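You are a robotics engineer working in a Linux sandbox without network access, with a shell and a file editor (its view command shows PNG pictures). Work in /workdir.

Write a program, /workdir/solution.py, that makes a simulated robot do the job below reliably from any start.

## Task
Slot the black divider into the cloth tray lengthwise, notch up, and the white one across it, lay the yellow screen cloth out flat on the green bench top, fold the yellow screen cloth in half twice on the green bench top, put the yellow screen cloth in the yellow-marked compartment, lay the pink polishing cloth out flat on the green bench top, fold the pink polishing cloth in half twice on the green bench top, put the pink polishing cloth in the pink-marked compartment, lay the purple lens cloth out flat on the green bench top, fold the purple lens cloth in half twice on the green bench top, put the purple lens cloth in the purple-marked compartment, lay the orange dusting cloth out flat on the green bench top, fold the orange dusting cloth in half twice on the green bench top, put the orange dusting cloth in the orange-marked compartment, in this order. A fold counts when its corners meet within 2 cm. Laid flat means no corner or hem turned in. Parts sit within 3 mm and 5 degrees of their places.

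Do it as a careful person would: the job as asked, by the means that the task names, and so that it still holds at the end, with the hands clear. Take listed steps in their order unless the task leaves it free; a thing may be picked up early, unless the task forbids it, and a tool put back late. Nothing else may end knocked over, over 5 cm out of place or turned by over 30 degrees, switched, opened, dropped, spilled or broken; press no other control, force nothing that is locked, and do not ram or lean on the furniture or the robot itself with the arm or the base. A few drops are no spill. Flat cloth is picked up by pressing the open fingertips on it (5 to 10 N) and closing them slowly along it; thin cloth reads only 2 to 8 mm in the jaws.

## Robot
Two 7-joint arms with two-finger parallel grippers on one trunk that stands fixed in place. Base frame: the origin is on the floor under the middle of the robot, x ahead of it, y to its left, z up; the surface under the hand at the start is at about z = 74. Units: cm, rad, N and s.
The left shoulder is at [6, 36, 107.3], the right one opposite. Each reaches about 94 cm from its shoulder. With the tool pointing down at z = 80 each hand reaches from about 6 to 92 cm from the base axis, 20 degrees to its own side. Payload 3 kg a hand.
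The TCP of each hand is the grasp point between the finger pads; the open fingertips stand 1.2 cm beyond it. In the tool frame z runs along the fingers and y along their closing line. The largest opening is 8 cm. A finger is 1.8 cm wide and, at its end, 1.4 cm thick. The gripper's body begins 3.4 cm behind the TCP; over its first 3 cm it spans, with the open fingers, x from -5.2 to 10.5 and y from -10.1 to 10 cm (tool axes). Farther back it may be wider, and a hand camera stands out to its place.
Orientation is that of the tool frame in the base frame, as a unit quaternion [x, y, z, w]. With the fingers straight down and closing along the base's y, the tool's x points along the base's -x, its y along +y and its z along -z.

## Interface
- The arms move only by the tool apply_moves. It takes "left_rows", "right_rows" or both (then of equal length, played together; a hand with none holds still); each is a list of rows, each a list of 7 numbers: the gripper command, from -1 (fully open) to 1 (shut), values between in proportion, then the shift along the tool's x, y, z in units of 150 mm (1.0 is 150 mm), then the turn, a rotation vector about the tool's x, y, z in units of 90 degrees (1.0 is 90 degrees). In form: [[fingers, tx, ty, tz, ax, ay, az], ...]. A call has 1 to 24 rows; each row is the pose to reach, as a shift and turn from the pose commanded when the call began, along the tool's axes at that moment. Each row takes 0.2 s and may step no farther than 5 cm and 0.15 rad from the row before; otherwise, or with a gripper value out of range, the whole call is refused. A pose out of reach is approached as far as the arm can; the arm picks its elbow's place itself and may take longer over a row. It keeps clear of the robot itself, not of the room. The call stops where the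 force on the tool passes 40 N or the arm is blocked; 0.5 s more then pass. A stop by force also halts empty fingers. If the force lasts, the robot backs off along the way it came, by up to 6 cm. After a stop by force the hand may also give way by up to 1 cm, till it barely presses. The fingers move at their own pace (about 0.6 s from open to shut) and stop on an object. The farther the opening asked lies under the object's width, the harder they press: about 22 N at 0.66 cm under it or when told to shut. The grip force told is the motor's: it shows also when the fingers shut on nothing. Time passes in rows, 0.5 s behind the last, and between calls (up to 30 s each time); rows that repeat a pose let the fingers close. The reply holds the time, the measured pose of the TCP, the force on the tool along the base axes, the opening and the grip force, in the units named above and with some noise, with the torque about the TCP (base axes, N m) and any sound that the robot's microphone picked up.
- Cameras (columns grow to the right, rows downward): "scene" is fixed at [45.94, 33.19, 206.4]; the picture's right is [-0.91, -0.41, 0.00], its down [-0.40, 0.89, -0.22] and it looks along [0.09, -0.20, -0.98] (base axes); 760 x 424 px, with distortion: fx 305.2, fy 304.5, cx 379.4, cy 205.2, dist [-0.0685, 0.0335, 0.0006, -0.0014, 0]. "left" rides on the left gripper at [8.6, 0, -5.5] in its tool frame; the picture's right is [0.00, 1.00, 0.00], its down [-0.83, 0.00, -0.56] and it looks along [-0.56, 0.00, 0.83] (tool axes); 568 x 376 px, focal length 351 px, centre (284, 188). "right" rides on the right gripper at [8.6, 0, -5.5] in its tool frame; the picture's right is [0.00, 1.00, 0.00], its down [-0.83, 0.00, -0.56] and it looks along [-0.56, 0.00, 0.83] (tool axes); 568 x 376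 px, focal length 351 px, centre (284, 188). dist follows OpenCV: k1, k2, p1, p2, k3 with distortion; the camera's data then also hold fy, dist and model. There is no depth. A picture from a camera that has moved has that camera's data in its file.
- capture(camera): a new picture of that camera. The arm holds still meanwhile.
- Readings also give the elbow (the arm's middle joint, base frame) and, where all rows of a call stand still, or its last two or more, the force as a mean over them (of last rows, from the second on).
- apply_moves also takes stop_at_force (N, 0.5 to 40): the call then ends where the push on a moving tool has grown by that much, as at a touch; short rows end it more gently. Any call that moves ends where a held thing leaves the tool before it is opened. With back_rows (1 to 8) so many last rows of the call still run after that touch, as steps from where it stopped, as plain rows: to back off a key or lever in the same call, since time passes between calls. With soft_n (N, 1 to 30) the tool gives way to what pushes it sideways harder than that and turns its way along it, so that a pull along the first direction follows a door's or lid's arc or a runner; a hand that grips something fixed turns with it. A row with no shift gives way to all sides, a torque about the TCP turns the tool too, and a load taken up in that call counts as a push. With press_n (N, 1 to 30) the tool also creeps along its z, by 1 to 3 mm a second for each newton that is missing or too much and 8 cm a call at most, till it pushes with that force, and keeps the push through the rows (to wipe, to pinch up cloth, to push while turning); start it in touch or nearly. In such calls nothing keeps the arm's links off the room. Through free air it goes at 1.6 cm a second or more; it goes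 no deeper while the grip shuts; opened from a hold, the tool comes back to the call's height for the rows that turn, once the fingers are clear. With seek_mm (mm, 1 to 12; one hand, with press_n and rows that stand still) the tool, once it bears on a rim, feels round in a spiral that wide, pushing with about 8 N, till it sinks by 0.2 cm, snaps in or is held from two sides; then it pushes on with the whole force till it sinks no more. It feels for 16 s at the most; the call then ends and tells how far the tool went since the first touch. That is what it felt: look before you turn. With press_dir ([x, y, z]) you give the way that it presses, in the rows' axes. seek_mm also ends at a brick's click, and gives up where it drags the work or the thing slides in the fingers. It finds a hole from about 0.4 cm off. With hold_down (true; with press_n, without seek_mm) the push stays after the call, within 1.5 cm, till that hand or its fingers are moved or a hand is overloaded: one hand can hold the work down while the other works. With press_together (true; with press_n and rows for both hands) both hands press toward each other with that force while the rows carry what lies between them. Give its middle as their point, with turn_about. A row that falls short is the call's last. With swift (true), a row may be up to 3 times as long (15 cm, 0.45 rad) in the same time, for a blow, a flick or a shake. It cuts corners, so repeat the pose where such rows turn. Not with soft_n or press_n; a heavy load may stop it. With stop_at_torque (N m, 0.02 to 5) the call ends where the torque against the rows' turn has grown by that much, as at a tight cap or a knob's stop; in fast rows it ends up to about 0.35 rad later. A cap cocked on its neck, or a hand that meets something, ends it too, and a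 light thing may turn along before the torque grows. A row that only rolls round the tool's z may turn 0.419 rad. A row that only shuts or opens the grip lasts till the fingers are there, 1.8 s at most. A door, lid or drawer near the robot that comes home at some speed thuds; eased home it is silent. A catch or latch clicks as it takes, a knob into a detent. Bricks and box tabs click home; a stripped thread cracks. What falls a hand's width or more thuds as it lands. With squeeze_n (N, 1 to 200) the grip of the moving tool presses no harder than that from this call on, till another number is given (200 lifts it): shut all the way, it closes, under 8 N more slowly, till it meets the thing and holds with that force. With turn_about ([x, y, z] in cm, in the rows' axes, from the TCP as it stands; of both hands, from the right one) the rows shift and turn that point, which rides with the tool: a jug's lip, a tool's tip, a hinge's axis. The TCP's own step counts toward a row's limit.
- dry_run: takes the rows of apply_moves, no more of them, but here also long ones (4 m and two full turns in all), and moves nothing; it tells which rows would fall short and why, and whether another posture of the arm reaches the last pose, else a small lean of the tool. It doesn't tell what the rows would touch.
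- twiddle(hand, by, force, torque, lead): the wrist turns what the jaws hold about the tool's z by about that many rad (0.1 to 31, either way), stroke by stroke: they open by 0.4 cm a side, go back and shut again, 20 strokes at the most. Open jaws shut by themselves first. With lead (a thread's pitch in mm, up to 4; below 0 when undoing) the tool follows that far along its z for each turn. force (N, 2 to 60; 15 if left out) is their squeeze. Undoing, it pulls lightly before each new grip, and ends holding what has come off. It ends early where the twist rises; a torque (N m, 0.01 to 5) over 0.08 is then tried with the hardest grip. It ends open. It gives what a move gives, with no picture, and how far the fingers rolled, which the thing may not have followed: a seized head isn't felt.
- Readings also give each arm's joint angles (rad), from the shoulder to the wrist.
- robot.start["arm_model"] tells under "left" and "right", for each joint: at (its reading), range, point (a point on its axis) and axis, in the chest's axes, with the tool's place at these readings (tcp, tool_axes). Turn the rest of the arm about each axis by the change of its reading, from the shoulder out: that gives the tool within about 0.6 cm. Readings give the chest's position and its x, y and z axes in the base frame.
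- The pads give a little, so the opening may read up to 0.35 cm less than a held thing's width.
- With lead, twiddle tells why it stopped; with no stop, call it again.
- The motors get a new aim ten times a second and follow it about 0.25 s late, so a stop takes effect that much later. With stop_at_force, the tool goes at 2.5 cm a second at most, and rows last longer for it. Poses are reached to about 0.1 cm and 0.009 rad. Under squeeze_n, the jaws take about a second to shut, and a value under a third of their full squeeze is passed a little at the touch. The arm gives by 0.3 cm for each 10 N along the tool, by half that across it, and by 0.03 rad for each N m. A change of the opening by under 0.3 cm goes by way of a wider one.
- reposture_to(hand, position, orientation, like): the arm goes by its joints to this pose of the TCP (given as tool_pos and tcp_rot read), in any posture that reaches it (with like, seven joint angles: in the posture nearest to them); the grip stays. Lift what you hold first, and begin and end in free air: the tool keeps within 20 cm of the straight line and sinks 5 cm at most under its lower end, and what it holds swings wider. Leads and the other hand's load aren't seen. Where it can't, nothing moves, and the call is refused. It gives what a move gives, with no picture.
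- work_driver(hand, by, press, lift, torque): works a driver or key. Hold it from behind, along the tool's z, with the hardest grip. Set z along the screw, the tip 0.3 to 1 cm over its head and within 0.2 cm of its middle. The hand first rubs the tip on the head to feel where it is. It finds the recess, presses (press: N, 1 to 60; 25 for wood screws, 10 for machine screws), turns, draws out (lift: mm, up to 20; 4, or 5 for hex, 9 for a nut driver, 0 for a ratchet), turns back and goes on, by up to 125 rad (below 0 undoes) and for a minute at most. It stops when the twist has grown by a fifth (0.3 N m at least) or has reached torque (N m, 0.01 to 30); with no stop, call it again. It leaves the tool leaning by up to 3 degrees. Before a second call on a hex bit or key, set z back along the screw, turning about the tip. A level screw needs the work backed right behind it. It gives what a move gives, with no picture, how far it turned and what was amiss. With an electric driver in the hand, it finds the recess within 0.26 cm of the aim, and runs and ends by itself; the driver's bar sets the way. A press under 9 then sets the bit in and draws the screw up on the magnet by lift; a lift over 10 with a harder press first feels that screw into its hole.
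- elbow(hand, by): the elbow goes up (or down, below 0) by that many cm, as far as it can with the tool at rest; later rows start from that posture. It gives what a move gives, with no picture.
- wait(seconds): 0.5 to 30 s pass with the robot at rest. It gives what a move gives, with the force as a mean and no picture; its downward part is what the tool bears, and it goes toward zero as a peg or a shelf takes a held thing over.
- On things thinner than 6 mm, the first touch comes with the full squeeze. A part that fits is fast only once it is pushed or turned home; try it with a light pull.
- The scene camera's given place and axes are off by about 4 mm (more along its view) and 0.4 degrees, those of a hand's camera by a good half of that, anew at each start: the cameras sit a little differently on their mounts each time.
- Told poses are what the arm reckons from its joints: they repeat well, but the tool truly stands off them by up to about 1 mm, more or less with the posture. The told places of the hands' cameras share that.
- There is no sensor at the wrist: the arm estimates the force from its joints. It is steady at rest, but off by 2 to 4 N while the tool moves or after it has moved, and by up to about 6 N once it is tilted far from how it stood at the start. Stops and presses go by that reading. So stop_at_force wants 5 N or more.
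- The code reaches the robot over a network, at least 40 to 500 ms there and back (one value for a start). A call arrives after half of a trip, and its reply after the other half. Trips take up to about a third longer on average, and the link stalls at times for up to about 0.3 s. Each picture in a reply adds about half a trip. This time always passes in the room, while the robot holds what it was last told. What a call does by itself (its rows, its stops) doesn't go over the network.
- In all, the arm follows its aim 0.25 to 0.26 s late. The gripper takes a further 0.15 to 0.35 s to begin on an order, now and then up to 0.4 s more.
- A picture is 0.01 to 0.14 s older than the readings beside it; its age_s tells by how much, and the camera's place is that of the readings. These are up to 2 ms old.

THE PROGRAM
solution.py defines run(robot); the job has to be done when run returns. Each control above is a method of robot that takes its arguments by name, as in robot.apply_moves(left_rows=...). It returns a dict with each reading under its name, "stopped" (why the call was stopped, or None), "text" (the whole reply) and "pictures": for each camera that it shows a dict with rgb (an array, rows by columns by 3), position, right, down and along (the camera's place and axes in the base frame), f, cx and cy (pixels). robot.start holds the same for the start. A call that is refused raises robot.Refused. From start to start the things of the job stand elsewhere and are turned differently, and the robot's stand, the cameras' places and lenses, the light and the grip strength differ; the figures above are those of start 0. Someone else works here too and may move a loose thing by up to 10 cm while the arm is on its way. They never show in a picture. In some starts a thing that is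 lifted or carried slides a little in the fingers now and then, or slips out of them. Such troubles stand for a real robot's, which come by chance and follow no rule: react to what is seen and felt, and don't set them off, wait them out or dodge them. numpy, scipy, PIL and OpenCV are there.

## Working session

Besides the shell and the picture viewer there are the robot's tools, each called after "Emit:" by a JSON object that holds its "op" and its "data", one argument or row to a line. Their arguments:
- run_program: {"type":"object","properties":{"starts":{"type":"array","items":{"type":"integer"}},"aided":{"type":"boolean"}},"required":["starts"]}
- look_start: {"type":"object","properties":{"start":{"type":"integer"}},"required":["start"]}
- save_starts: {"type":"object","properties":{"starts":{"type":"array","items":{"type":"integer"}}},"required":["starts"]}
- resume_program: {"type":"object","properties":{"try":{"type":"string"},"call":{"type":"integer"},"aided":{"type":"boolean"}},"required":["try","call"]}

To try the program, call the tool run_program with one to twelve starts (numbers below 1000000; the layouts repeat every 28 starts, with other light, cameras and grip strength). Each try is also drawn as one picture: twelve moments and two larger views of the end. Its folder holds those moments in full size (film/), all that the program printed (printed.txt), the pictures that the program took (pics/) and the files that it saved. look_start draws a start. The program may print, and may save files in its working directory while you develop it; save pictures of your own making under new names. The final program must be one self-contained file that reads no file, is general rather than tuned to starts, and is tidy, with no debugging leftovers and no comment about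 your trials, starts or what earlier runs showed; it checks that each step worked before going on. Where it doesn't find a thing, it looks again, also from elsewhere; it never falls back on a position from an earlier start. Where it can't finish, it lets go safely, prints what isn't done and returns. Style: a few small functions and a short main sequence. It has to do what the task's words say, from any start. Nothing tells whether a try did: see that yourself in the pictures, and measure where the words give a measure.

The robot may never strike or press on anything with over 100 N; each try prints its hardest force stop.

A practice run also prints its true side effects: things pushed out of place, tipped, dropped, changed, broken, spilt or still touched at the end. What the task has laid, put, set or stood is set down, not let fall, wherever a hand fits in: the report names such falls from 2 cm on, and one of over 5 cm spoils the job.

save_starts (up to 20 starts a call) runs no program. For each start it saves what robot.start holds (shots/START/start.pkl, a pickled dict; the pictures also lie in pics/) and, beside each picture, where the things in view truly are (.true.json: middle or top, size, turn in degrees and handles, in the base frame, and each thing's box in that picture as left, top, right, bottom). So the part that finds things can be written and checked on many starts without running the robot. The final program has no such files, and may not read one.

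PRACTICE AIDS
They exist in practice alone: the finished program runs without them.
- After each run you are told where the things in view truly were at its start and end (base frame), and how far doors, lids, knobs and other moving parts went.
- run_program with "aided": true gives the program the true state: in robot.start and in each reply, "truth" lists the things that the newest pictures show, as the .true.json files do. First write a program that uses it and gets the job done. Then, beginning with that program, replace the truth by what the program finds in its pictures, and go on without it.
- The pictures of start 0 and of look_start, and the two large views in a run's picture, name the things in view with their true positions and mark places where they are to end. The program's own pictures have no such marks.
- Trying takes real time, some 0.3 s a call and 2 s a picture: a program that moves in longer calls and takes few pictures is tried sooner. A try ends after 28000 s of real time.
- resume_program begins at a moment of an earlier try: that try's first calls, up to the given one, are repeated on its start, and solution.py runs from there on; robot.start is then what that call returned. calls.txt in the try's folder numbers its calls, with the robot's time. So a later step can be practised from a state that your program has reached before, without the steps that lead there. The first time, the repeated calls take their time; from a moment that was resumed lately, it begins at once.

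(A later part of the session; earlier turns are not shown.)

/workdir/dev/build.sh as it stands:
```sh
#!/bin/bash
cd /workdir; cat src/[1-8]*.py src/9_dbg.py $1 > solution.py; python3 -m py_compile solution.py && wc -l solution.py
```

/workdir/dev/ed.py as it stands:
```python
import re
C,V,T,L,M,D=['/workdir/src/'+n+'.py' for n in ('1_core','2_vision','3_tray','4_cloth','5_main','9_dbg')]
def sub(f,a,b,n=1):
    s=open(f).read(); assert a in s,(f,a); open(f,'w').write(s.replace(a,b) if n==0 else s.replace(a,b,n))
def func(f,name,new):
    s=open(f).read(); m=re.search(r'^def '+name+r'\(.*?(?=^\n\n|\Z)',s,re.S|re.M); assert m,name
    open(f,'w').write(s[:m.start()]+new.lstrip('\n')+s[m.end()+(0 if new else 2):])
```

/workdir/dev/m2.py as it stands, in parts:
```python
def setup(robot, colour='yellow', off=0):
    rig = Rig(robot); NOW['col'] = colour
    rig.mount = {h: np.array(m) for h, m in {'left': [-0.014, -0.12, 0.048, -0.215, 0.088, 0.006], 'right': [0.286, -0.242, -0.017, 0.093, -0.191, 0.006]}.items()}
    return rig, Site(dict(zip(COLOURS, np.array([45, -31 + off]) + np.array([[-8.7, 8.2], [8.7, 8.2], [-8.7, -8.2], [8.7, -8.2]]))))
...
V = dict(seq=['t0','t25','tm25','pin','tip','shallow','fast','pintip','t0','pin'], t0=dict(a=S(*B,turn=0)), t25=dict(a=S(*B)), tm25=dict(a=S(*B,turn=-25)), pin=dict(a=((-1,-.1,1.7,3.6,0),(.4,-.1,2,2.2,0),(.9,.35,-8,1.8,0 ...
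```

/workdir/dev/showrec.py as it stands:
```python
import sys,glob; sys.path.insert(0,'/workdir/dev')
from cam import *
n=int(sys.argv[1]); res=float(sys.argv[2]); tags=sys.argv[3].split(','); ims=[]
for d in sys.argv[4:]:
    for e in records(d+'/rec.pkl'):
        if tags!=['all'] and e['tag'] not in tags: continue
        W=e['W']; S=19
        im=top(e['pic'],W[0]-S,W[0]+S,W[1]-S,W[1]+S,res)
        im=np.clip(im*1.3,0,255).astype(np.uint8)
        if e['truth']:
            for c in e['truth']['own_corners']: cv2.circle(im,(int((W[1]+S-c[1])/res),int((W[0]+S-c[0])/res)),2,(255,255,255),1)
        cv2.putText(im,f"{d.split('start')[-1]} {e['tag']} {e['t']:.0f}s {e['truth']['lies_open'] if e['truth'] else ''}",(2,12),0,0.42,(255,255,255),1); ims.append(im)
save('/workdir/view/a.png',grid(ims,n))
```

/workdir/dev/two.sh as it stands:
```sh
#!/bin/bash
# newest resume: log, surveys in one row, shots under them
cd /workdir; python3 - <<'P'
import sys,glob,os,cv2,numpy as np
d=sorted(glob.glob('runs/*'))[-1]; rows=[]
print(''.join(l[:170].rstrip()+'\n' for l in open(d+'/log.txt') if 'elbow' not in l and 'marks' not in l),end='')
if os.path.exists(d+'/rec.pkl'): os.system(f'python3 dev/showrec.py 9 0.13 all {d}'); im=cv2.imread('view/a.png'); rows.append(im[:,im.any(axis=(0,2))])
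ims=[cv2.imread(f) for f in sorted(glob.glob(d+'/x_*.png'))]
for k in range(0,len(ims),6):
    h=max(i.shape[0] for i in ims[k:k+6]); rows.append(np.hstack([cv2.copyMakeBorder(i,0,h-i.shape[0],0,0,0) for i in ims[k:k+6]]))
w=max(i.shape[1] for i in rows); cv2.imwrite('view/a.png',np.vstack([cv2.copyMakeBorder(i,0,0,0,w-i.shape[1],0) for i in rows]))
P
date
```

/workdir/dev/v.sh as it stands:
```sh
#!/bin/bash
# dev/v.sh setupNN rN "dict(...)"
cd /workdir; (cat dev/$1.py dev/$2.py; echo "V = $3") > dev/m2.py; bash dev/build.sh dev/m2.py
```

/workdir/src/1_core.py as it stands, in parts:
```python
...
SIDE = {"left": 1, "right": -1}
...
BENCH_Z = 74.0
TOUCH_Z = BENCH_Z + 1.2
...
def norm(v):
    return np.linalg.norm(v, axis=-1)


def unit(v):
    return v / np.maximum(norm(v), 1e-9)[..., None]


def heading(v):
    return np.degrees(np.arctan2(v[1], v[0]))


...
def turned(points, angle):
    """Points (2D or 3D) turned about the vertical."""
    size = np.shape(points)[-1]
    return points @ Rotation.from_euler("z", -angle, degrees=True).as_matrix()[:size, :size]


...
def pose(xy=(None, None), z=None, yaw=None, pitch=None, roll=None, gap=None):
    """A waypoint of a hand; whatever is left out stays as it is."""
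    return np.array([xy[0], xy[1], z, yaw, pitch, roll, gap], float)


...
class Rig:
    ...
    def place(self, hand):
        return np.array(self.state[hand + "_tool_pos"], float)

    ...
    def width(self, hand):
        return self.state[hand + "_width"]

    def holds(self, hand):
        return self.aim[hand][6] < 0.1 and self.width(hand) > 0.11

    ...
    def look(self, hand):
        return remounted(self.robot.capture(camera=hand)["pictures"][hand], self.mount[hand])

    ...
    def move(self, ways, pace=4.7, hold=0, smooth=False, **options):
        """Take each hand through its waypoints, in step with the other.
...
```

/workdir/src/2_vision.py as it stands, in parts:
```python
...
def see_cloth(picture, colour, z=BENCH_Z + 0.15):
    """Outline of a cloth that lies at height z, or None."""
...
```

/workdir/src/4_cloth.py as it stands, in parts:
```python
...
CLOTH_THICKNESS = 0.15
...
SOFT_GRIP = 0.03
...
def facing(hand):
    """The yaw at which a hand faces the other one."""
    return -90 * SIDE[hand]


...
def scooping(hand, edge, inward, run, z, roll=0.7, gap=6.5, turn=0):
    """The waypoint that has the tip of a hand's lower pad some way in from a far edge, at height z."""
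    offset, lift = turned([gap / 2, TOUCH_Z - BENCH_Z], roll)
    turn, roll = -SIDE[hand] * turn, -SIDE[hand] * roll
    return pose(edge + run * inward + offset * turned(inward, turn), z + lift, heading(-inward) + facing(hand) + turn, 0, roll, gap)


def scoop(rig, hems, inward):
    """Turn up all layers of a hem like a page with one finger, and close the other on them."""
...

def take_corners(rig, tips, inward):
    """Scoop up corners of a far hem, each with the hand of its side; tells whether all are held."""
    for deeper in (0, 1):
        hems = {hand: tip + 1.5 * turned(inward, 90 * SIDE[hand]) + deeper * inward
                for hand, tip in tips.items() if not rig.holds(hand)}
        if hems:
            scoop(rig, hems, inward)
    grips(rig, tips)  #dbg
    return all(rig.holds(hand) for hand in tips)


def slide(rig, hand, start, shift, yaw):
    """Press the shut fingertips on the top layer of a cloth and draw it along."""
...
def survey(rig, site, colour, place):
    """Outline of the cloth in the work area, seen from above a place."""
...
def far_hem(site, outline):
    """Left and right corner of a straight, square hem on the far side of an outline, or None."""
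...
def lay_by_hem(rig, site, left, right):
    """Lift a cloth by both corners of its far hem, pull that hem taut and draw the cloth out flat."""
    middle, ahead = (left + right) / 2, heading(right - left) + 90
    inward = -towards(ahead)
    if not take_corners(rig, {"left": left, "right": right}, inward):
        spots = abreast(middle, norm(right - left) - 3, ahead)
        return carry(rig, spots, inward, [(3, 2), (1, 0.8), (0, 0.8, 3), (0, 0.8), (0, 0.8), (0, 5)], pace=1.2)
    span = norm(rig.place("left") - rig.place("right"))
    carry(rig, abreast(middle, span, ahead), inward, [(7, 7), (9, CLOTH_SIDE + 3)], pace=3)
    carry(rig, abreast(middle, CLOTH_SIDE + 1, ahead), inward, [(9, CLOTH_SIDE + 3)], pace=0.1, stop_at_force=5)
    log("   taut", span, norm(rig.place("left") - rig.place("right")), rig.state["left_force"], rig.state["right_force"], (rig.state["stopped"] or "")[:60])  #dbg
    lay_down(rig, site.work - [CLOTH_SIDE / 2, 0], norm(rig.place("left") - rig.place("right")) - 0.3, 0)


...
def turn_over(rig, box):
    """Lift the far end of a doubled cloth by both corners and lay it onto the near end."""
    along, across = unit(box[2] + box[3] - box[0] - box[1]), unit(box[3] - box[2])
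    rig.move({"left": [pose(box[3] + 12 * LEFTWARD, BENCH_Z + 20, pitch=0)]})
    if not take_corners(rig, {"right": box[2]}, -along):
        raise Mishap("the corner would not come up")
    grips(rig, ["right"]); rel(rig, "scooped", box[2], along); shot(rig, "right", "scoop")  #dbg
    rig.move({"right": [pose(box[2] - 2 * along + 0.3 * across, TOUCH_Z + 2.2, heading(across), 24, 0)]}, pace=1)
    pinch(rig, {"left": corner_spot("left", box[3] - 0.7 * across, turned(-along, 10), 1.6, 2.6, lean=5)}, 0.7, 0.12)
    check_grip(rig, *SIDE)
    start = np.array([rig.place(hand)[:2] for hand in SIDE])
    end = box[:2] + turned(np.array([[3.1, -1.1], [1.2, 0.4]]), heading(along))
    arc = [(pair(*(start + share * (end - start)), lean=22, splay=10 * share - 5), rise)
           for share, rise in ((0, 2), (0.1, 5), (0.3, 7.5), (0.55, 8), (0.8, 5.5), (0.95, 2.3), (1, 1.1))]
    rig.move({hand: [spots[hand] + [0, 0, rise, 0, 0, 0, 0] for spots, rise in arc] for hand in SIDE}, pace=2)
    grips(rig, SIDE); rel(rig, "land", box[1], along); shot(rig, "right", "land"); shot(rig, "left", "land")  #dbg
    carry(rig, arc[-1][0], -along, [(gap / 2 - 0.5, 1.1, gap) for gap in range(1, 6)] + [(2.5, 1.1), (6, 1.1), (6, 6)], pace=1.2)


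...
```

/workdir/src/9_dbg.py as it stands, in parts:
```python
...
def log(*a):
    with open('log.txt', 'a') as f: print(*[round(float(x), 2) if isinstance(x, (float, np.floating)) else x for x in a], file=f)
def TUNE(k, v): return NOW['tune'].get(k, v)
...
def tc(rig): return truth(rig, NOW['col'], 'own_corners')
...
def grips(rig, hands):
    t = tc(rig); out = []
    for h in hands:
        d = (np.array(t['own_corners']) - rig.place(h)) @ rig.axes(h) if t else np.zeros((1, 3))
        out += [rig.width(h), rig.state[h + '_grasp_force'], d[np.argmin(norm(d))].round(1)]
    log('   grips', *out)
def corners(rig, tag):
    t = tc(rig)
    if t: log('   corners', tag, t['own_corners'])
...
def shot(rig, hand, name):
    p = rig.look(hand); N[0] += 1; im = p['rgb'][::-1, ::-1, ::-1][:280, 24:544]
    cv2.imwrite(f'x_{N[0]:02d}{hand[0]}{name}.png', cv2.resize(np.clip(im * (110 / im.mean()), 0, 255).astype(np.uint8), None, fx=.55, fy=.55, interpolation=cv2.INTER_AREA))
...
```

View /workdir/view/a.png

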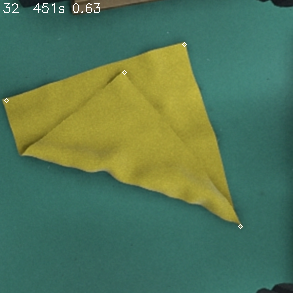

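```bash
cd /workdir
cat > dev/r17.py <<'E'
def run(robot):
    rig, site = setup(robot); colour = 'yellow'
    try:
      c = np.array(tc(rig)['own_corners'])[:, :2]; L, R = far_hem(site, see_cloth(rig.look('left'), colour))
      I = dict(left=np.argmin(norm(c - L)), right=np.argmin(norm(c - R))); home = c.copy()
      for name, inset in V['seq']:
        a = V[name]; c = np.array(tc(rig)['own_corners'])[:, :2]
        inw = turned(unit(c[I['right']] - c[I['left']]), -90)
        hems = {h: c[I[h]] + inset * turned(inw, 90 * SIDE[h]) - 0.1 * inw for h in SIDE}
        def P(h, run, z, *rest): return scooping(h, hems[h], inw, run, z, *rest)
        rig.move({h: [P(h, a[0][0], BENCH_Z + r, *a[0][2:]) for r in (8, 3, 1.2, 0.7)] for h in SIDE}); floor = {}
        for h in SIDE:
            rig.move({h: [pose(z=TOUCH_Z - 0.3)]}, pace=0.08, stop_at_force=5); floor[h] = rig.place(h)[2] - P(h, 0, 0.05, *a[0][2:])[2]
        def go(steps, **k):
            with suppress(Mishap): rig.move({h: [P(h, run, floor[h] + rise, *rest) for run, rise, *rest in steps] for h in SIDE}, pace=0.18, **k)
        go(a[:-1])
        for h in SIDE: shot(rig, h, name)
        go(a[-1:], hold=2); log(name, inset, floor, (rig.state['stopped'] or '')[:50]); grips(rig, SIDE)
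        if V.get('back', 1):
            rig.move({h: [P(h, *s) for s in ((1, 75.3, 0, SOFT_GRIP), (0.3, 74.8, 0, SOFT_GRIP), (-2.5, 74.8, 0, 3), (-2.5, 74.8, 0, 3), (-2.5, 74.8, 0, 3), (-2.5, 79, 0, 3))] for h in SIDE}, pace=1)
        for h in SIDE:
            k = np.array(tc(rig)['own_corners'])[I[h], :2]; d = turned(inw, 45 * SIDE[h])
            slide(rig, h, k + 2.2 * d, home[I[h]] - k - 0.1 * d, heading(-inw) + facing(h))
        corners(rig, '')
      survey(rig, site, colour, site.work)
    except Exception: log(traceback.format_exc())
H = ((-1,-.1,1.7,3.6),(.4,-.1,2,2.2),(.9,.35,-8,1.8))
E
python3 - <<'P'
s=open('/workdir/src/9_dbg.py').read()
s=s.replace("im = p['rgb'][::-1, ::-1, ::-1][:280, 24:544]","im = p['rgb'][::-1, ::-1, ::-1][:280, 24:544] if not TUNE('zoom', 0) else cv2.resize(p['rgb'][::-1, ::-1, ::-1][:150, 144:424], (520, 280))")
open('/workdir/src/9_dbg.py','w').write(s)
P
bash dev/v.sh setup32 r17 "dict(seq=[('A',4.5),('B',4.5),('A',1.3),('B',1.3)], A=H+((1.4,.8,-2,1.8),(2.4,.8,0,1.2),(3.6,1.2,0,.03)), B=H+((1.3,.6,-14,1.4),(1.9,.2,0,1),(3,.6,0,.03))); NOW['tune']['zoom']=1"
```

```text
1240 solution.py
```

Emit:
{"op": "resume_program", "data": {
  "try": "046_start32",
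  "call": 112,
  "aided": true
}}

```text
start 32: the program ran to its end; ended at 409 s after 68 calls; force stops 0; side effects: none; picture: runs/086_start32/film.png
truly, at the start (base frame, cm): black divider middle [68.6, 5.7, 76.5], turned -80.0 degrees; white divider middle [73.8, 6.6, 76.5], turned -80.0 degrees; yellow screen cloth middle [35.2, 27.4, 75.7], its own corners [[38.9, 26.5, 74.1], [34.3, 35.1, 74.1], [31.3, 21.8, 74.6], [36.6, 16.1, 74.2]], 22% lying open; green bench top top [63.0, 2.5, 74.0], turned 90.0 degrees; yellow-marked compartment top [36.3, -22.8, 74.4], turned -90.0 degrees; pink polishing cloth middle [37.8, 51.6, 75.8], its own corners [[39.9, 44.9, 74.1], [32.3, 53.0, 74.1], [33.4, 63.5, 74.1], [42.4, 48.2, 74.2]], 38% lying open; pink-marked compartment top [53.7, -22.8, 74.4], turned -90.0 degrees; purple lens cloth middle [59.2, 52.7, 75.5], its own corners [[61.9, 57.5, 74.1], [56.0, 63.1, 74.1], [49.4, 58.6, 75.8], [58.7, 49.1, 74.1]], 38% lying open; purple-marked compartment top [36.3, -39.2, 74.4], turned -90.0 degrees; orange dusting cloth middle [64.5, 19.1, 77.4], its own corners [[62.5, 12.9, 74.9], [57.1, 19.4, 74.1], [61.9, 18.4, 78.7], [74.6, 16.9, 77.0]], 23% lying open; orange-marked compartment top [53.7, -39.2, 74.4], turned -90.0 degrees; divider stand middle [71.2, 6.1, 75.0], turned -80.0 degrees; cloth tray middle [45.0, -31.0, 76.0], turned -90.0 degrees
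truly, at the end (base frame, cm): black divider middle [68.6, 5.7, 76.5], turned -80.0 degrees; white divider middle [73.8, 6.6, 76.5], turned -80.0 degrees; yellow screen cloth middle [51.5, 9.0, 74.5], its own corners [[41.9, -6.1, 75.1], [61.4, 1.6, 74.1], [55.8, 25.2, 74.3], [58.9, 10.6, 74.3]], 57% lying open; green bench top top [63.0, 2.5, 74.0], turned 90.0 degrees; yellow-marked compartment top [36.3, -22.8, 74.4], turned -90.0 degrees; pink polishing cloth middle [37.8, 51.6, 75.8], its own corners [[39.9, 44.9, 74.1], [32.3, 53.0, 74.1], [33.4, 63.5, 74.1], [42.4, 48.2, 74.2]], 38% lying open; pink-marked compartment top [53.7, -22.8, 74.4], turned -90.0 degrees; purple lens cloth middle [59.2, 52.7, 75.5], its own corners [[61.9, 57.5, 74.1], [56.0, 63.1, 74.1], [49.4, 58.6, 75.8], [58.7, 49.1, 74.1]], 38% lying open; orange dusting cloth middle [84.3, 33.4, 76.1], its own corners [[79.6, 31.6, 74.1], [77.7, 32.6, 74.1], [78.4, 37.2, 74.2], [85.6, 31.7, 74.1]], 25% lying open; orange-marked compartment top [53.7, -39.2, 74.4], turned -90.0 degrees; cloth tray middle [45.0, -31.0, 76.0], turned -90.0 degrees; divider stand middle [71.2, 6.1, 75.0], turned -80.0 degrees
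```

```bash
cd /workdir && bash dev/two.sh
```

```text
  hem flaw 1.4 [52.59 25.55] [61.03  2.09]
A 4.5 {'left': 74.05712892850353, 'right': 73.93712892850353}
   grips 0.21 23.5 [3.2 1.6 0.6] 0.23 27.8 [ 3.  -1.3  2. ]
   corners  [[40.9, -5.8, 74.6], [61.1, 1.6, 74.1], [55.4, 25.2, 74.1], [58.0, 9.6, 74.8]]
B 4.5 {'left': 74.01712892850352, 'right': 73.92712892850354}
   grips 0.18 25.8 [ 3.9  0.1 -0.7] 0.21 27.6 [ 2.8 -2.6  1.6]
   corners  [[41.5, -5.9, 74.6], [61.0, 1.7, 74.1], [55.3, 25.5, 74.5], [58.4, 10.3, 74.3]]
A 1.3 {'left': 74.06712892850354, 'right': 73.96712892850353}
   grips 0.21 9.4 [0.9 0.  0. ] 0.18 26.3 [-0.1 -0.   0.2]
   corners  [[41.6, -6.0, 74.8], [61.5, 1.7, 74.3], [55.2, 25.2, 74.1], [58.8, 10.5, 74.3]]
B 1.3 {'left': 74.06712892850354, 'right': 73.96712892850353}
   grips 0.18 28.1 [ 1.1 -0.   0.8] 0.21 20.0 [ 0.7 -0.1  1.3]
   corners  [[41.9, -6.1, 75.1], [61.4, 1.6, 74.1], [55.8, 25.2, 74.3], [58.9, 10.6, 74.3]]
 survey yellow  t 408.9 area 338 (0.57, 76.2) [ 9.3 14.9 21.  23.8 24.3 34.3]
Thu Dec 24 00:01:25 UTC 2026
```

View /workdir/view/a.png

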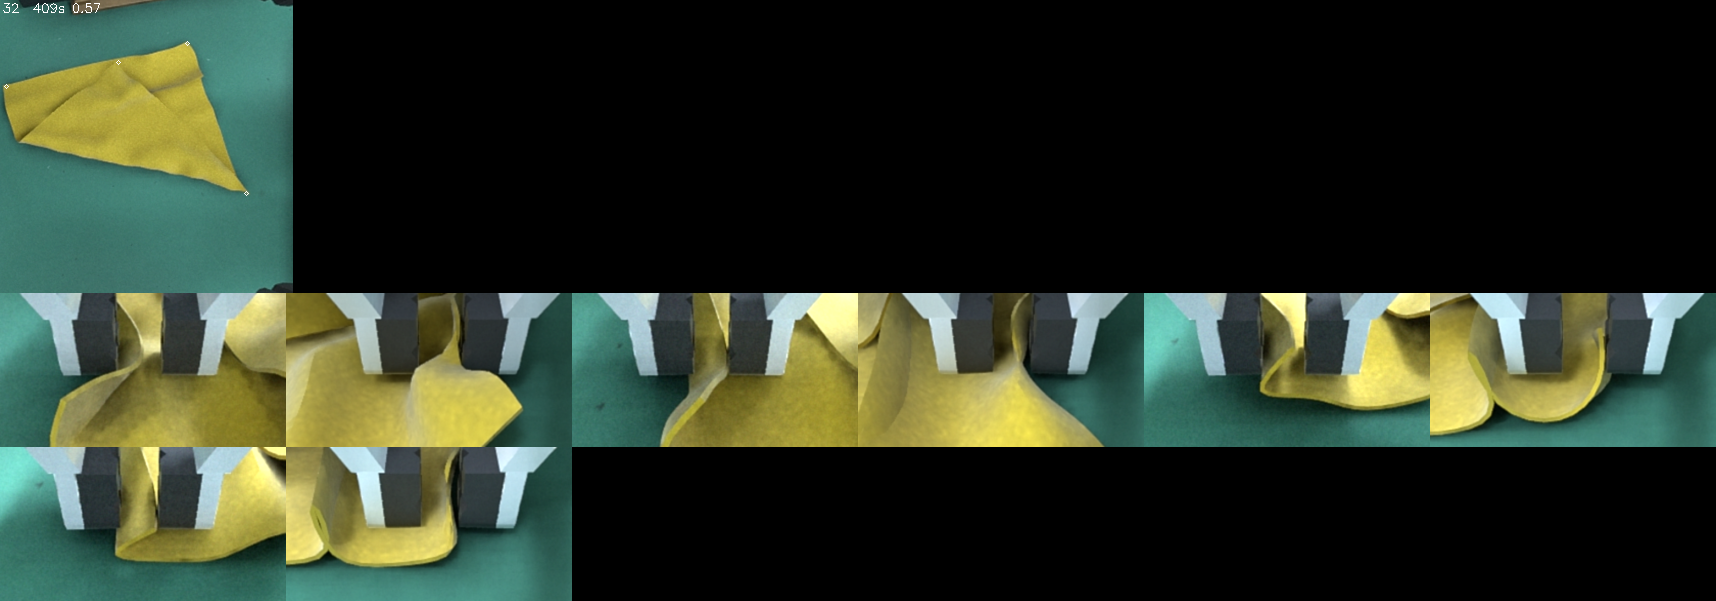

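```bash
cd /workdir
python3 - <<'P'
exec(open('dev/ed.py').read())
func(C,'scooping','''def scooping(hand, edge, inward, run, z, roll, gap):
    """The waypoint that has the tip of a hand's outer pad some way in from a far edge, at height z."""
    offset, lift = turned([gap / 2, TOUCH_Z - BENCH_Z], roll)
    return pose(edge + (run + offset) * inward, z + lift, heading(-inward) + facing(hand), 0, -SIDE[hand] * roll, gap)
''')
func(C,'scoop','''def scoop(rig, hems, inward, layers):
    """Pin a cloth with one finger, turn up its hem like a page with the other and close them on it."""
    def way(hand, *steps):
        return [scooping(hand, hems[hand], inward, run, floor[hand] + rise, *rest) for run, rise, *rest in steps]

    floor, roll = dict.fromkeys(hems, BENCH_Z), 1.7 * layers
    rig.move({hand: way(hand, *((-1.1, rise, roll, 3.6) for rise in (8, 3, 1, 0.6))) for hand in hems})
    for hand in hems:
        rig.move({hand: [pose(z=TOUCH_Z - 0.3)]}, pace=0.08, stop_at_force=5)
        floor[hand] += rig.place(hand)[2] - way(hand, (0, 0.05, roll, 3.6))[0][2]
    steps = ((-1.1, -0.1, roll, 3.6), (0.3, -0.1, 1.2 * roll, 2.2), (0.8, 0.2 + layers * CLOTH_THICKNESS, -8, 1.8),
             (1.3, 0.8, -2, 1.8), (2.3, 0.8, 0, 1.2), (3.5, 1.2, 0, SOFT_GRIP))
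    rig.move({hand: way(hand, *steps) for hand in hems}, pace=0.18, hold=2)
    log("   scoop", rig.state["t"], {h: (round(float(floor[h]), 2), rig.width(h)) for h in hems})  #dbg
''')
func(C,'take_corners','''def take_corners(rig, tips, inward, layers=1):
    """Scoop up corners of a far hem, each with the hand of its side; tells whether all are held."""
    for deeper in (0, 0.6):
        hems = {hand: tip + 1.5 * turned(inward, 90 * SIDE[hand]) + deeper * inward
                for hand, tip in tips.items() if not rig.holds(hand)}
        if hems:
            scoop(rig, hems, inward, layers)
    grips(rig, tips)  #dbg
    return all(rig.holds(hand) for hand in tips)
''')
sub(C,'rig.place("right")) - 0.3, 0)','rig.place("right")) - TUNE("ease", 0.9), 0)')
sub(C,'{"right": box[2]}, -along):','{"right": box[2]}, -along, TUNE("layers", 1.6)):')
P
cat dev/r8.py; bash dev/v.sh setup32 r13 "dict(seq=[{},{},{},{}])"
```

```text
def run(robot):
    rig, site = setup(robot); colour = 'yellow'; NOW['tune'].update(V)
    try:
        outline = fold_second(rig, site, colour, see_cloth(rig.look('left'), colour))
        stow(rig, site, colour, outline)
    except Exception: log(traceback.format_exc())
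1223 solution.pyTraceback (most recent call last):
  File "<stdin>", line 2, in <module>
  File "<string>", line 6, in func
AssertionError: scooping
```

Emit:
{"op": "resume_program", "data": {
  "try": "046_start32",
  "call": 112,
  "aided": true
}}

```text
start 32: the program ran to its end; ended at 338 s after 23 calls; force stops 0; side effects: none; picture: runs/087_start32/film.png
truly, at the start (base frame, cm): black divider middle [68.6, 5.7, 76.5], turned -80.0 degrees; white divider middle [73.8, 6.6, 76.5], turned -80.0 degrees; yellow screen cloth middle [35.2, 27.4, 75.7], its own corners [[38.9, 26.5, 74.1], [34.3, 35.1, 74.1], [31.3, 21.8, 74.6], [36.6, 16.1, 74.2]], 22% lying open; green bench top top [63.0, 2.5, 74.0], turned 90.0 degrees; yellow-marked compartment top [36.3, -22.8, 74.4], turned -90.0 degrees; pink polishing cloth middle [37.8, 51.6, 75.8], its own corners [[39.9, 44.9, 74.1], [32.3, 53.0, 74.1], [33.4, 63.5, 74.1], [42.4, 48.2, 74.2]], 38% lying open; pink-marked compartment top [53.7, -22.8, 74.4], turned -90.0 degrees; purple lens cloth middle [59.2, 52.7, 75.5], its own corners [[61.9, 57.5, 74.1], [56.0, 63.1, 74.1], [49.4, 58.6, 75.8], [58.7, 49.1, 74.1]], 38% lying open; purple-marked compartment top [36.3, -39.2, 74.4], turned -90.0 degrees; orange dusting cloth middle [64.5, 19.1, 77.4], its own corners [[62.5, 12.9, 74.9], [57.1, 19.4, 74.1], [61.9, 18.4, 78.7], [74.6, 16.9, 77.0]], 23% lying open; orange-marked compartment top [53.7, -39.2, 74.4], turned -90.0 degrees; divider stand middle [71.2, 6.1, 75.0], turned -80.0 degrees; cloth tray middle [45.0, -31.0, 76.0], turned -90.0 degrees
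truly, at the end (base frame, cm): black divider middle [68.6, 5.7, 76.5], turned -80.0 degrees; white divider middle [73.8, 6.6, 76.5], turned -80.0 degrees; yellow screen cloth middle [48.8, 8.7, 74.7], its own corners [[36.9, -4.7, 74.3], [54.4, 1.4, 74.9], [53.9, 24.0, 76.4], [55.3, 9.6, 75.7]], 53% lying open; green bench top top [63.0, 2.5, 74.0], turned 90.0 degrees; yellow-marked compartment top [36.3, -22.8, 74.4], turned -90.0 degrees; pink polishing cloth middle [37.8, 51.6, 75.8], its own corners [[39.9, 44.9, 74.1], [32.3, 53.0, 74.1], [33.4, 63.5, 74.1], [42.4, 48.2, 74.2]], 38% lying open; pink-marked compartment top [53.7, -22.8, 74.4], turned -90.0 degrees; purple lens cloth middle [59.2, 52.7, 75.5], its own corners [[61.9, 57.5, 74.1], [56.0, 63.1, 74.1], [49.4, 58.6, 75.8], [58.7, 49.1, 74.1]], 38% lying open; orange dusting cloth middle [84.3, 33.4, 76.1], its own corners [[79.6, 31.6, 74.1], [77.7, 32.6, 74.1], [78.4, 37.2, 74.2], [85.6, 31.7, 74.1]], 25% lying open; orange-marked compartment top [53.7, -39.2, 74.4], turned -90.0 degrees; cloth tray middle [45.0, -31.0, 76.0], turned -90.0 degrees; divider stand middle [71.2, 6.1, 75.0], turned -80.0 degrees
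```

```bash
cd /workdir && bash dev/two.sh
```

```text
{}
  hem flaw 1.4 [52.59 25.55] [61.03  2.09]
   scoop 284.1 {'left': (74.0, 0.18), 'right': (73.89, 0.0)}
   scoop 294.2 {'right': (73.87, 0.0)}
   grips 0.18 28.4 [-0.1  0.   0.3] 0.0 21.1 [ 1.1 -3.8  1.1]
 survey yellow lay t 303.5 area 335 (0.57, 76.4) [ 8.5 15.1 22.1 23.6 24.3 33.4]
  shape [34.51 16.58 13.49 18.96] blunt 4.32 ragged 1.86
{}
  hem flaw 3.6 [52.75 25.29] [58.07  1.99]
   scoop 318.6 {'left': (73.99, 0.18), 'right': (73.99, 0.0)}
   scoop 328.6 {'right': (73.97, 0.0)}
   grips 0.18 28.6 [-0.5  0.  -0.3] 0.0 21.0 [-0.9 -0.2  1.3]
 survey yellow lay t 338.2 area 307 (0.53, 76.4) [ 8.3 14.5 18.5 22.7 23.3 33.4]
  shape [33.51 13.87 17.64 14.77] blunt 4.30 ragged 1.93
{}
  hem flaw 10.1 [54.02 24.5 ] [52.7  -0.06]
Traceback (most recent call last):
  File "solution.py", line 1219, in run
    lay_by_hem(rig, site, *far_hem(site, outline))
    ~~~~~~~~~~^^^^^^^^^^^^^^^^^^^^^^^^^^^^^^^^^^^^
TypeError: Value after * must be an iterable, not NoneType

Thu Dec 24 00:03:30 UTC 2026
```

View /workdir/view/a.png

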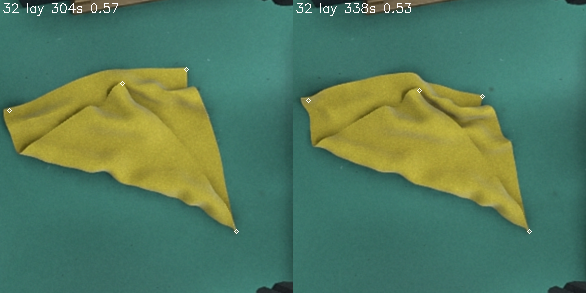

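```bash
cd /workdir && cat dev/ed.py
```

```text
import re
C,V,T,L,M,D=['/workdir/src/'+n+'.py' for n in ('1_core','2_vision','3_tray','4_cloth','5_main','9_dbg')]
def sub(f,a,b,n=1):
    s=open(f).read(); assert a in s,(f,a); open(f,'w').write(s.replace(a,b) if n==0 else s.replace(a,b,n))
def func(f,name,new):
    s=open(f).read(); m=re.search(r'^def '+name+r'\(.*?(?=^\n\n|\Z)',s,re.S|re.M); assert m,name
    open(f,'w').write(s[:m.start()]+new.lstrip('\n')+s[m.end()+(0 if new else 2):])
```

```bash
cd /workdir && python3 - <<'P' && bash dev/v.sh setup32 r13 "dict(seq=[{},{},{},{}])"
exec(open('dev/ed.py').read())
func(L,'scooping','''def scooping(hand, edge, inward, run, z, roll, gap):
    """The waypoint that has the tip of a hand's outer pad some way in from a far edge, at height z."""
    offset, lift = turned([gap / 2, TOUCH_Z - BENCH_Z], roll)
    return pose(edge + (run + offset) * inward, z + lift, heading(-inward) + facing(hand), 0, -SIDE[hand] * roll, gap)
''')
func(L,'scoop','''def scoop(rig, hems, inward, layers):
    """Pin a cloth with one finger, turn up its hem like a page with the other and close them on it."""
    def way(hand, *steps):
        return [scooping(hand, hems[hand], inward, run, floor[hand] + rise, *rest) for run, rise, *rest in steps]

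    floor, roll = dict.fromkeys(hems, BENCH_Z), 1.7 * layers
    rig.move({hand: way(hand, *((-1.1, rise, roll, 3.6) for rise in (8, 3, 1, 0.6))) for hand in hems})
    for hand in hems:
        rig.move({hand: [pose(z=TOUCH_Z - 0.3)]}, pace=0.08, stop_at_force=5)
        floor[hand] += rig.place(hand)[2] - way(hand, (0, 0.05, roll, 3.6))[0][2]
    steps = ((-1.1, -0.1, roll, 3.6), (0.3, -0.1, 1.2 * roll, 2.2), (0.8, 0.2 + layers * CLOTH_THICKNESS, -8, 1.8),
             (1.3, 0.8, -2, 1.8), (2.3, 0.8, 0, 1.2), (3.5, 1.2, 0, SOFT_GRIP))
    rig.move({hand: way(hand, *steps) for hand in hems}, pace=0.18, hold=2)
    log("   scoop", rig.state["t"], {h: (round(float(floor[h]), 2), rig.width(h)) for h in hems})  #dbg
''')
func(L,'take_corners','''def take_corners(rig, tips, inward, layers=1):
    """Scoop up corners of a far hem, each with the hand of its side; tells whether all are held."""
    for deeper in (0, 0.6):
        hems = {hand: tip + 1.5 * turned(inward, 90 * SIDE[hand]) + deeper * inward
                for hand, tip in tips.items() if not rig.holds(hand)}
        if hems:
            scoop(rig, hems, inward, layers)
    grips(rig, tips)  #dbg
    return all(rig.holds(hand) for hand in tips)
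''')
sub(L,'rig.place("right")) - 0.3, 0)','rig.place("right")) - TUNE("ease", 0.9), 0)')
sub(L,'{"right": box[2]}, -along):','{"right": box[2]}, -along, TUNE("layers", 1.6)):')
P
```

```text
1223 solution.py
```

Emit:
{"op": "resume_program", "data": {
  "try": "046_start32",
  "call": 112,
  "aided": true
}}

```text
start 32: the program ran to its end; ended at 414 s after 54 calls; force stops 0; side effects: none; picture: runs/088_start32/film.png
truly, at the start (base frame, cm): black divider middle [68.6, 5.7, 76.5], turned -80.0 degrees; white divider middle [73.8, 6.6, 76.5], turned -80.0 degrees; yellow screen cloth middle [35.2, 27.4, 75.7], its own corners [[38.9, 26.5, 74.1], [34.3, 35.1, 74.1], [31.3, 21.8, 74.6], [36.6, 16.1, 74.2]], 22% lying open; green bench top top [63.0, 2.5, 74.0], turned 90.0 degrees; yellow-marked compartment top [36.3, -22.8, 74.4], turned -90.0 degrees; pink polishing cloth middle [37.8, 51.6, 75.8], its own corners [[39.9, 44.9, 74.1], [32.3, 53.0, 74.1], [33.4, 63.5, 74.1], [42.4, 48.2, 74.2]], 38% lying open; pink-marked compartment top [53.7, -22.8, 74.4], turned -90.0 degrees; purple lens cloth middle [59.2, 52.7, 75.5], its own corners [[61.9, 57.5, 74.1], [56.0, 63.1, 74.1], [49.4, 58.6, 75.8], [58.7, 49.1, 74.1]], 38% lying open; purple-marked compartment top [36.3, -39.2, 74.4], turned -90.0 degrees; orange dusting cloth middle [64.5, 19.1, 77.4], its own corners [[62.5, 12.9, 74.9], [57.1, 19.4, 74.1], [61.9, 18.4, 78.7], [74.6, 16.9, 77.0]], 23% lying open; orange-marked compartment top [53.7, -39.2, 74.4], turned -90.0 degrees; divider stand middle [71.2, 6.1, 75.0], turned -80.0 degrees; cloth tray middle [45.0, -31.0, 76.0], turned -90.0 degrees
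truly, at the end (base frame, cm): black divider middle [68.6, 5.7, 76.5], turned -80.0 degrees; white divider middle [73.8, 6.6, 76.5], turned -80.0 degrees; yellow screen cloth middle [46.6, 7.3, 74.2], its own corners [[34.1, -5.7, 74.5], [59.3, -4.6, 74.1], [58.8, 20.5, 74.1], [34.1, 18.9, 75.4]], 100% lying open; green bench top top [63.0, 2.5, 74.0], turned 90.0 degrees; yellow-marked compartment top [36.3, -22.8, 74.4], turned -90.0 degrees; pink polishing cloth middle [37.8, 51.6, 75.8], its own corners [[39.9, 44.9, 74.1], [32.3, 53.0, 74.1], [33.4, 63.5, 74.1], [42.4, 48.2, 74.2]], 38% lying open; pink-marked compartment top [53.7, -22.8, 74.4], turned -90.0 degrees; purple lens cloth middle [59.2, 52.7, 75.5], its own corners [[61.9, 57.5, 74.1], [56.0, 63.1, 74.1], [49.4, 58.6, 75.8], [58.7, 49.1, 74.1]], 38% lying open; orange dusting cloth middle [84.3, 33.4, 76.1], its own corners [[79.6, 31.6, 74.1], [77.7, 32.6, 74.1], [78.4, 37.2, 74.2], [85.6, 31.7, 74.1]], 25% lying open; orange-marked compartment top [53.7, -39.2, 74.4], turned -90.0 degrees; cloth tray middle [45.0, -31.0, 76.0], turned -90.0 degrees; divider stand middle [71.2, 6.1, 75.0], turned -80.0 degrees
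```

```bash
cd /workdir && bash dev/two.sh
```

```text
{}
  hem flaw 1.4 [52.59 25.55] [61.03  2.09]
   scoop 283.7 {'left': (74.07, 0.18), 'right': (73.97, 0.18)}
   grips 0.18 28.0 [1.1 0.  0. ] 0.18 27.7 [ 1.  -0.  -0.1]
   taut 21.85 23.16 [0.0, -2.5, -0.6] [-1.6, 2.5, 0.1] stopped in row 10 (right hand): the force on the tool change
   grips 0.18 27.8 [ 1.1 -0.   0. ] 0.18 28.0 [ 1.1  0.  -0.2]
   corners hanging [[62.9, -6.1, 78.0], [63.0, -5.3, 103.3], [63.0, 19.3, 103.1], [63.1, 18.7, 78.0]]
   F [-0.6, 1.6, 0.2] [-0.3, 0.5, -0.5]
 survey yellow lay t 305.3 area 625 (1.0, 74.8) [24.7 25.2 25.3 25.3 35.1 35.9]
  shape [24.86 24.95 25.05 25.11] blunt 0.15 ragged 0.24
{}
  hem flaw 1.5 [59.29 19.24] [59.33 -5.85]
   scoop 320.5 {'left': (74.06, 0.13), 'right': (73.98, 0.18)}
   grips 0.13 24.4 [0.9 0.2 1.6] 0.18 20.8 [ 1.1 -0.1 -0.1]
   taut 22.1 23.37 [-1.6, -1.9, -0.2] [-0.3, 2.5, -0.5] stopped in row 9 (left hand): the force on the tool changed
   grips 0.13 23.9 [1.  0.1 1.6] 0.18 21.1 [ 1.   0.  -0.2]
   corners hanging [[63.0, -5.3, 103.2], [62.8, -6.2, 78.2], [62.8, 18.7, 77.2], [63.2, 19.2, 101.5]]
   F [-1.9, 0.5, -1.3] [-1.4, -0.3, 0.7]
 survey yellow lay t 341.7 area 618 (1.0, 74.9) [24.3 24.8 25.  25.2 34.7 35.5]
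  shape [24.4  24.86 25.23 25.07] blunt 0.43 ragged 0.30
{}
  hem flaw 0.6 [60.02 18.73] [58.88 -6.09]
   scoop 357.0 {'left': (74.1, 0.18), 'right': (73.97, 0.18)}
   grips 0.18 28.3 [0.8 0.  0.4] 0.18 28.0 [ 1.3 -0.1  0.2]
   taut 21.9 23.15 [-1.9, -2.9, -1.3] [-0.5, 3.0, 0.0] stopped in row 9 (right hand): the force on the tool changed
   grips 0.18 27.5 [ 0.8 -0.   0.4] 0.18 28.3 [1.3 0.  0.2]
   corners hanging [[63.1, -6.3, 77.8], [63.0, -5.5, 102.9], [63.0, 19.0, 102.7], [63.3, 18.7, 77.9]]
   F [-2.3, 0.9, -0.6] [-0.6, -0.3, 0.3]
 survey yellow lay t 377.9 area 620 (1.0, 74.8) [24.4 25.1 25.1 25.3 34.9 35.7]
  shape [24.82 24.57 25.28 24.92] blunt 0.27 ragged 0.36
{}
  hem flaw 1.1 [59.08 18.86] [59.33 -6.05]
   scoop 392.8 {'left': (74.05, 0.18), 'right': (73.96, 0.21)}
   grips 0.18 28.0 [ 0.4  0.  -0.2] 0.21 7.0 [ 1.5 -0.1  0.2]
   taut 21.87 23.45 [-1.3, -4.6, -1.0] [1.7, 3.8, 0.1] stopped in row 11 (right hand): the force on the tool change
   grips 0.18 28.3 [ 0.3  0.  -0.2] 0.21 6.4 [1.6 0.  0.2]
   corners hanging [[63.0, -5.9, 102.9], [62.8, -4.4, 77.9], [63.4, 20.4, 78.6], [63.0, 18.7, 103.4]]
   F [-2.6, 1.1, -0.6] [-1.5, 0.4, -1.4]
 survey yellow lay t 413.6 area 621 (1.0, 75.4) [24.6 24.8 25.1 25.2 34.5 36. ]
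  shape [25.07 24.93 25.23 24.46] blunt 0.26 ragged 0.48
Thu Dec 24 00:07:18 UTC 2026
```

View /workdir/view/a.png

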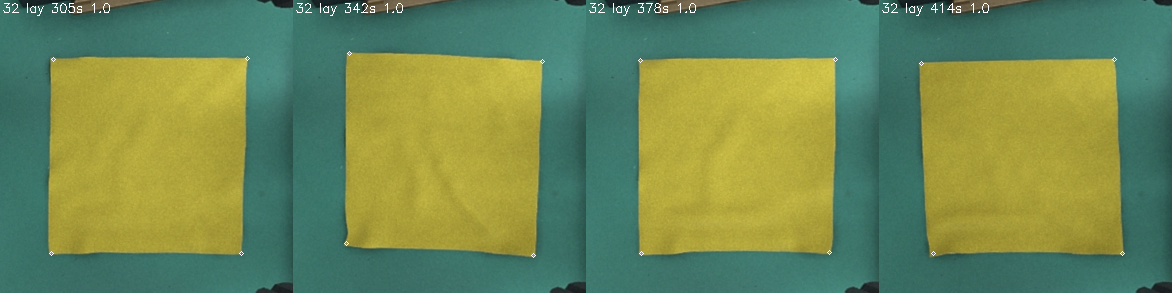

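```bash
cd /workdir; cp -r src src_088; bash dev/v.sh setup32 r8 "dict(zoom=0, f2=3)"
```

```text
1219 solution.py
```

Emit:
{"op": "resume_program", "data": {
  "try": "046_start32",
  "call": 134,
  "aided": true
}}

```text
start 32: the program ran to its end; ended at 397 s after 27 calls; force stops 0; side effects: none; picture: runs/089_start32/film.png
truly, at the start (base frame, cm): black divider middle [68.6, 5.7, 76.5], turned -80.0 degrees; white divider middle [73.8, 6.6, 76.5], turned -80.0 degrees; yellow screen cloth middle [35.2, 27.4, 75.7], its own corners [[38.9, 26.5, 74.1], [34.3, 35.1, 74.1], [31.3, 21.8, 74.6], [36.6, 16.1, 74.2]], 22% lying open; green bench top top [63.0, 2.5, 74.0], turned 90.0 degrees; yellow-marked compartment top [36.3, -22.8, 74.4], turned -90.0 degrees; pink polishing cloth middle [37.8, 51.6, 75.8], its own corners [[39.9, 44.9, 74.1], [32.3, 53.0, 74.1], [33.4, 63.5, 74.1], [42.4, 48.2, 74.2]], 38% lying open; pink-marked compartment top [53.7, -22.8, 74.4], turned -90.0 degrees; purple lens cloth middle [59.2, 52.7, 75.5], its own corners [[61.9, 57.5, 74.1], [56.0, 63.1, 74.1], [49.4, 58.6, 75.8], [58.7, 49.1, 74.1]], 38% lying open; purple-marked compartment top [36.3, -39.2, 74.4], turned -90.0 degrees; orange dusting cloth middle [64.5, 19.1, 77.4], its own corners [[62.5, 12.9, 74.9], [57.1, 19.4, 74.1], [61.9, 18.4, 78.7], [74.6, 16.9, 77.0]], 23% lying open; orange-marked compartment top [53.7, -39.2, 74.4], turned -90.0 degrees; divider stand middle [71.2, 6.1, 75.0], turned -80.0 degrees; cloth tray middle [45.0, -31.0, 76.0], turned -90.0 degrees
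truly, at the end (base frame, cm): black divider middle [68.7, 5.7, 76.5], turned -80.0 degrees; white divider middle [73.8, 6.6, 76.5], turned -80.0 degrees; yellow screen cloth middle [41.0, 7.9, 74.6], its own corners [[33.2, 2.9, 74.7], [34.6, 3.3, 74.7], [34.1, 5.0, 74.1], [34.3, 4.5, 74.2]], 28% lying open; green bench top top [63.0, 2.5, 74.0], turned 90.0 degrees; yellow-marked compartment top [36.3, -22.8, 74.4], turned -90.0 degrees; pink polishing cloth middle [37.8, 51.6, 75.8], its own corners [[39.9, 44.9, 74.1], [32.3, 53.0, 74.1], [33.4, 63.5, 74.1], [42.4, 48.2, 74.2]], 38% lying open; pink-marked compartment top [53.7, -22.8, 74.4], turned -90.0 degrees; purple lens cloth middle [59.2, 52.7, 75.5], its own corners [[61.9, 57.5, 74.1], [56.0, 63.1, 74.1], [49.4, 58.6, 75.8], [58.7, 49.1, 74.1]], 38% lying open; purple-marked compartment top [36.3, -39.2, 74.4], turned -90.0 degrees; orange dusting cloth middle [84.3, 33.4, 76.1], its own corners [[79.6, 31.6, 74.1], [77.7, 32.6, 74.1], [78.4, 37.2, 74.2], [85.6, 31.7, 74.1]], 25% lying open; orange-marked compartment top [53.7, -39.2, 74.4], turned -90.0 degrees; divider stand middle [71.2, 6.1, 75.0], turned -80.0 degrees; cloth tray middle [45.0, -31.0, 76.0], turned -90.0 degrees
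```

```bash
cd /workdir && bash dev/two.sh
```

```text
   scoop 353.4 {'right': (74.04, 0.21)}
   grips 0.21 8.0 [ 1.5 -0.1  0.4]
   grips 0.21 8.0 [ 1.5 -0.1  0.4]
   rel scooped [[-3.5, 0.0, 2.0], [-0.6, 0.1, 0.4], [-25.8, 0.8, 0.1], [-25.2, 0.3, 0.9]] 25.2
   pinch 363.4 0 [75.46] [(9.1, 0.29)]
   grips 0.29 28.3 [-11.    0.3   2.8] 0.21 8.2 [ 1.5 -0.1  0.4]
   grips 0.21 28.1 [-9.6  1.5  5.1] 0.21 8.1 [1.4 0.  0.4]
   rel land [[1.1, -0.7, 1.5], [1.8, 1.0, 1.0], [-0.0, 0.7, 0.1], [0.4, 0.3, 0.3]] 2.3
   rel top [-0.45 -0.37] [[-0.3, -0.3, 0.7], [0.9, 0.5, 0.7], [-0.2, 2.0, 0.1], [0.2, 1.6, 0.2]] 2.4
 survey yellow f2 t 382.0 area 164 (0.28, 76.5) [0.5 1.3 1.5 1.9 2.  2.4]
  shape [13.34 13.08 13.33 11.49] blunt 0.97 ragged 0.90
   rel before [[-5.8, -7.5, 0.7], [-4.6, -6.7, 0.7], [-5.6, -5.2, 0.1], [-5.2, -5.6, 0.2]] 2.4
   grips 0.0 21.4 [ 6.4  5.4 17.9]
Traceback (most recent call last):
  File "solution.py", line 1217, in run
    stow(rig, site, colour, outline)
    ~~~~^^^^^^^^^^^^^^^^^^^^^^^^^^^^
  File "solution.py", line 1058, in stow
    take_crease(rig, (box[2] + box[3]) / 2, inward)
    ~~~~~~~~~~~^^^^^^^^^^^^^^^^^^^^^^^^^^^^^^^^^^^^
  File "solution.py", line 659, in take_crease
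    check_grip(rig, "right")
    ~~~~~~~~~~^^^^^^^^^^^^^^
  File "solution.py", line 685, in check_grip
    raise Mishap("the cloth is not in the fingers")
<run_path>.Mishap: the cloth is not in the fingers

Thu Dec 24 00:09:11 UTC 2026
```

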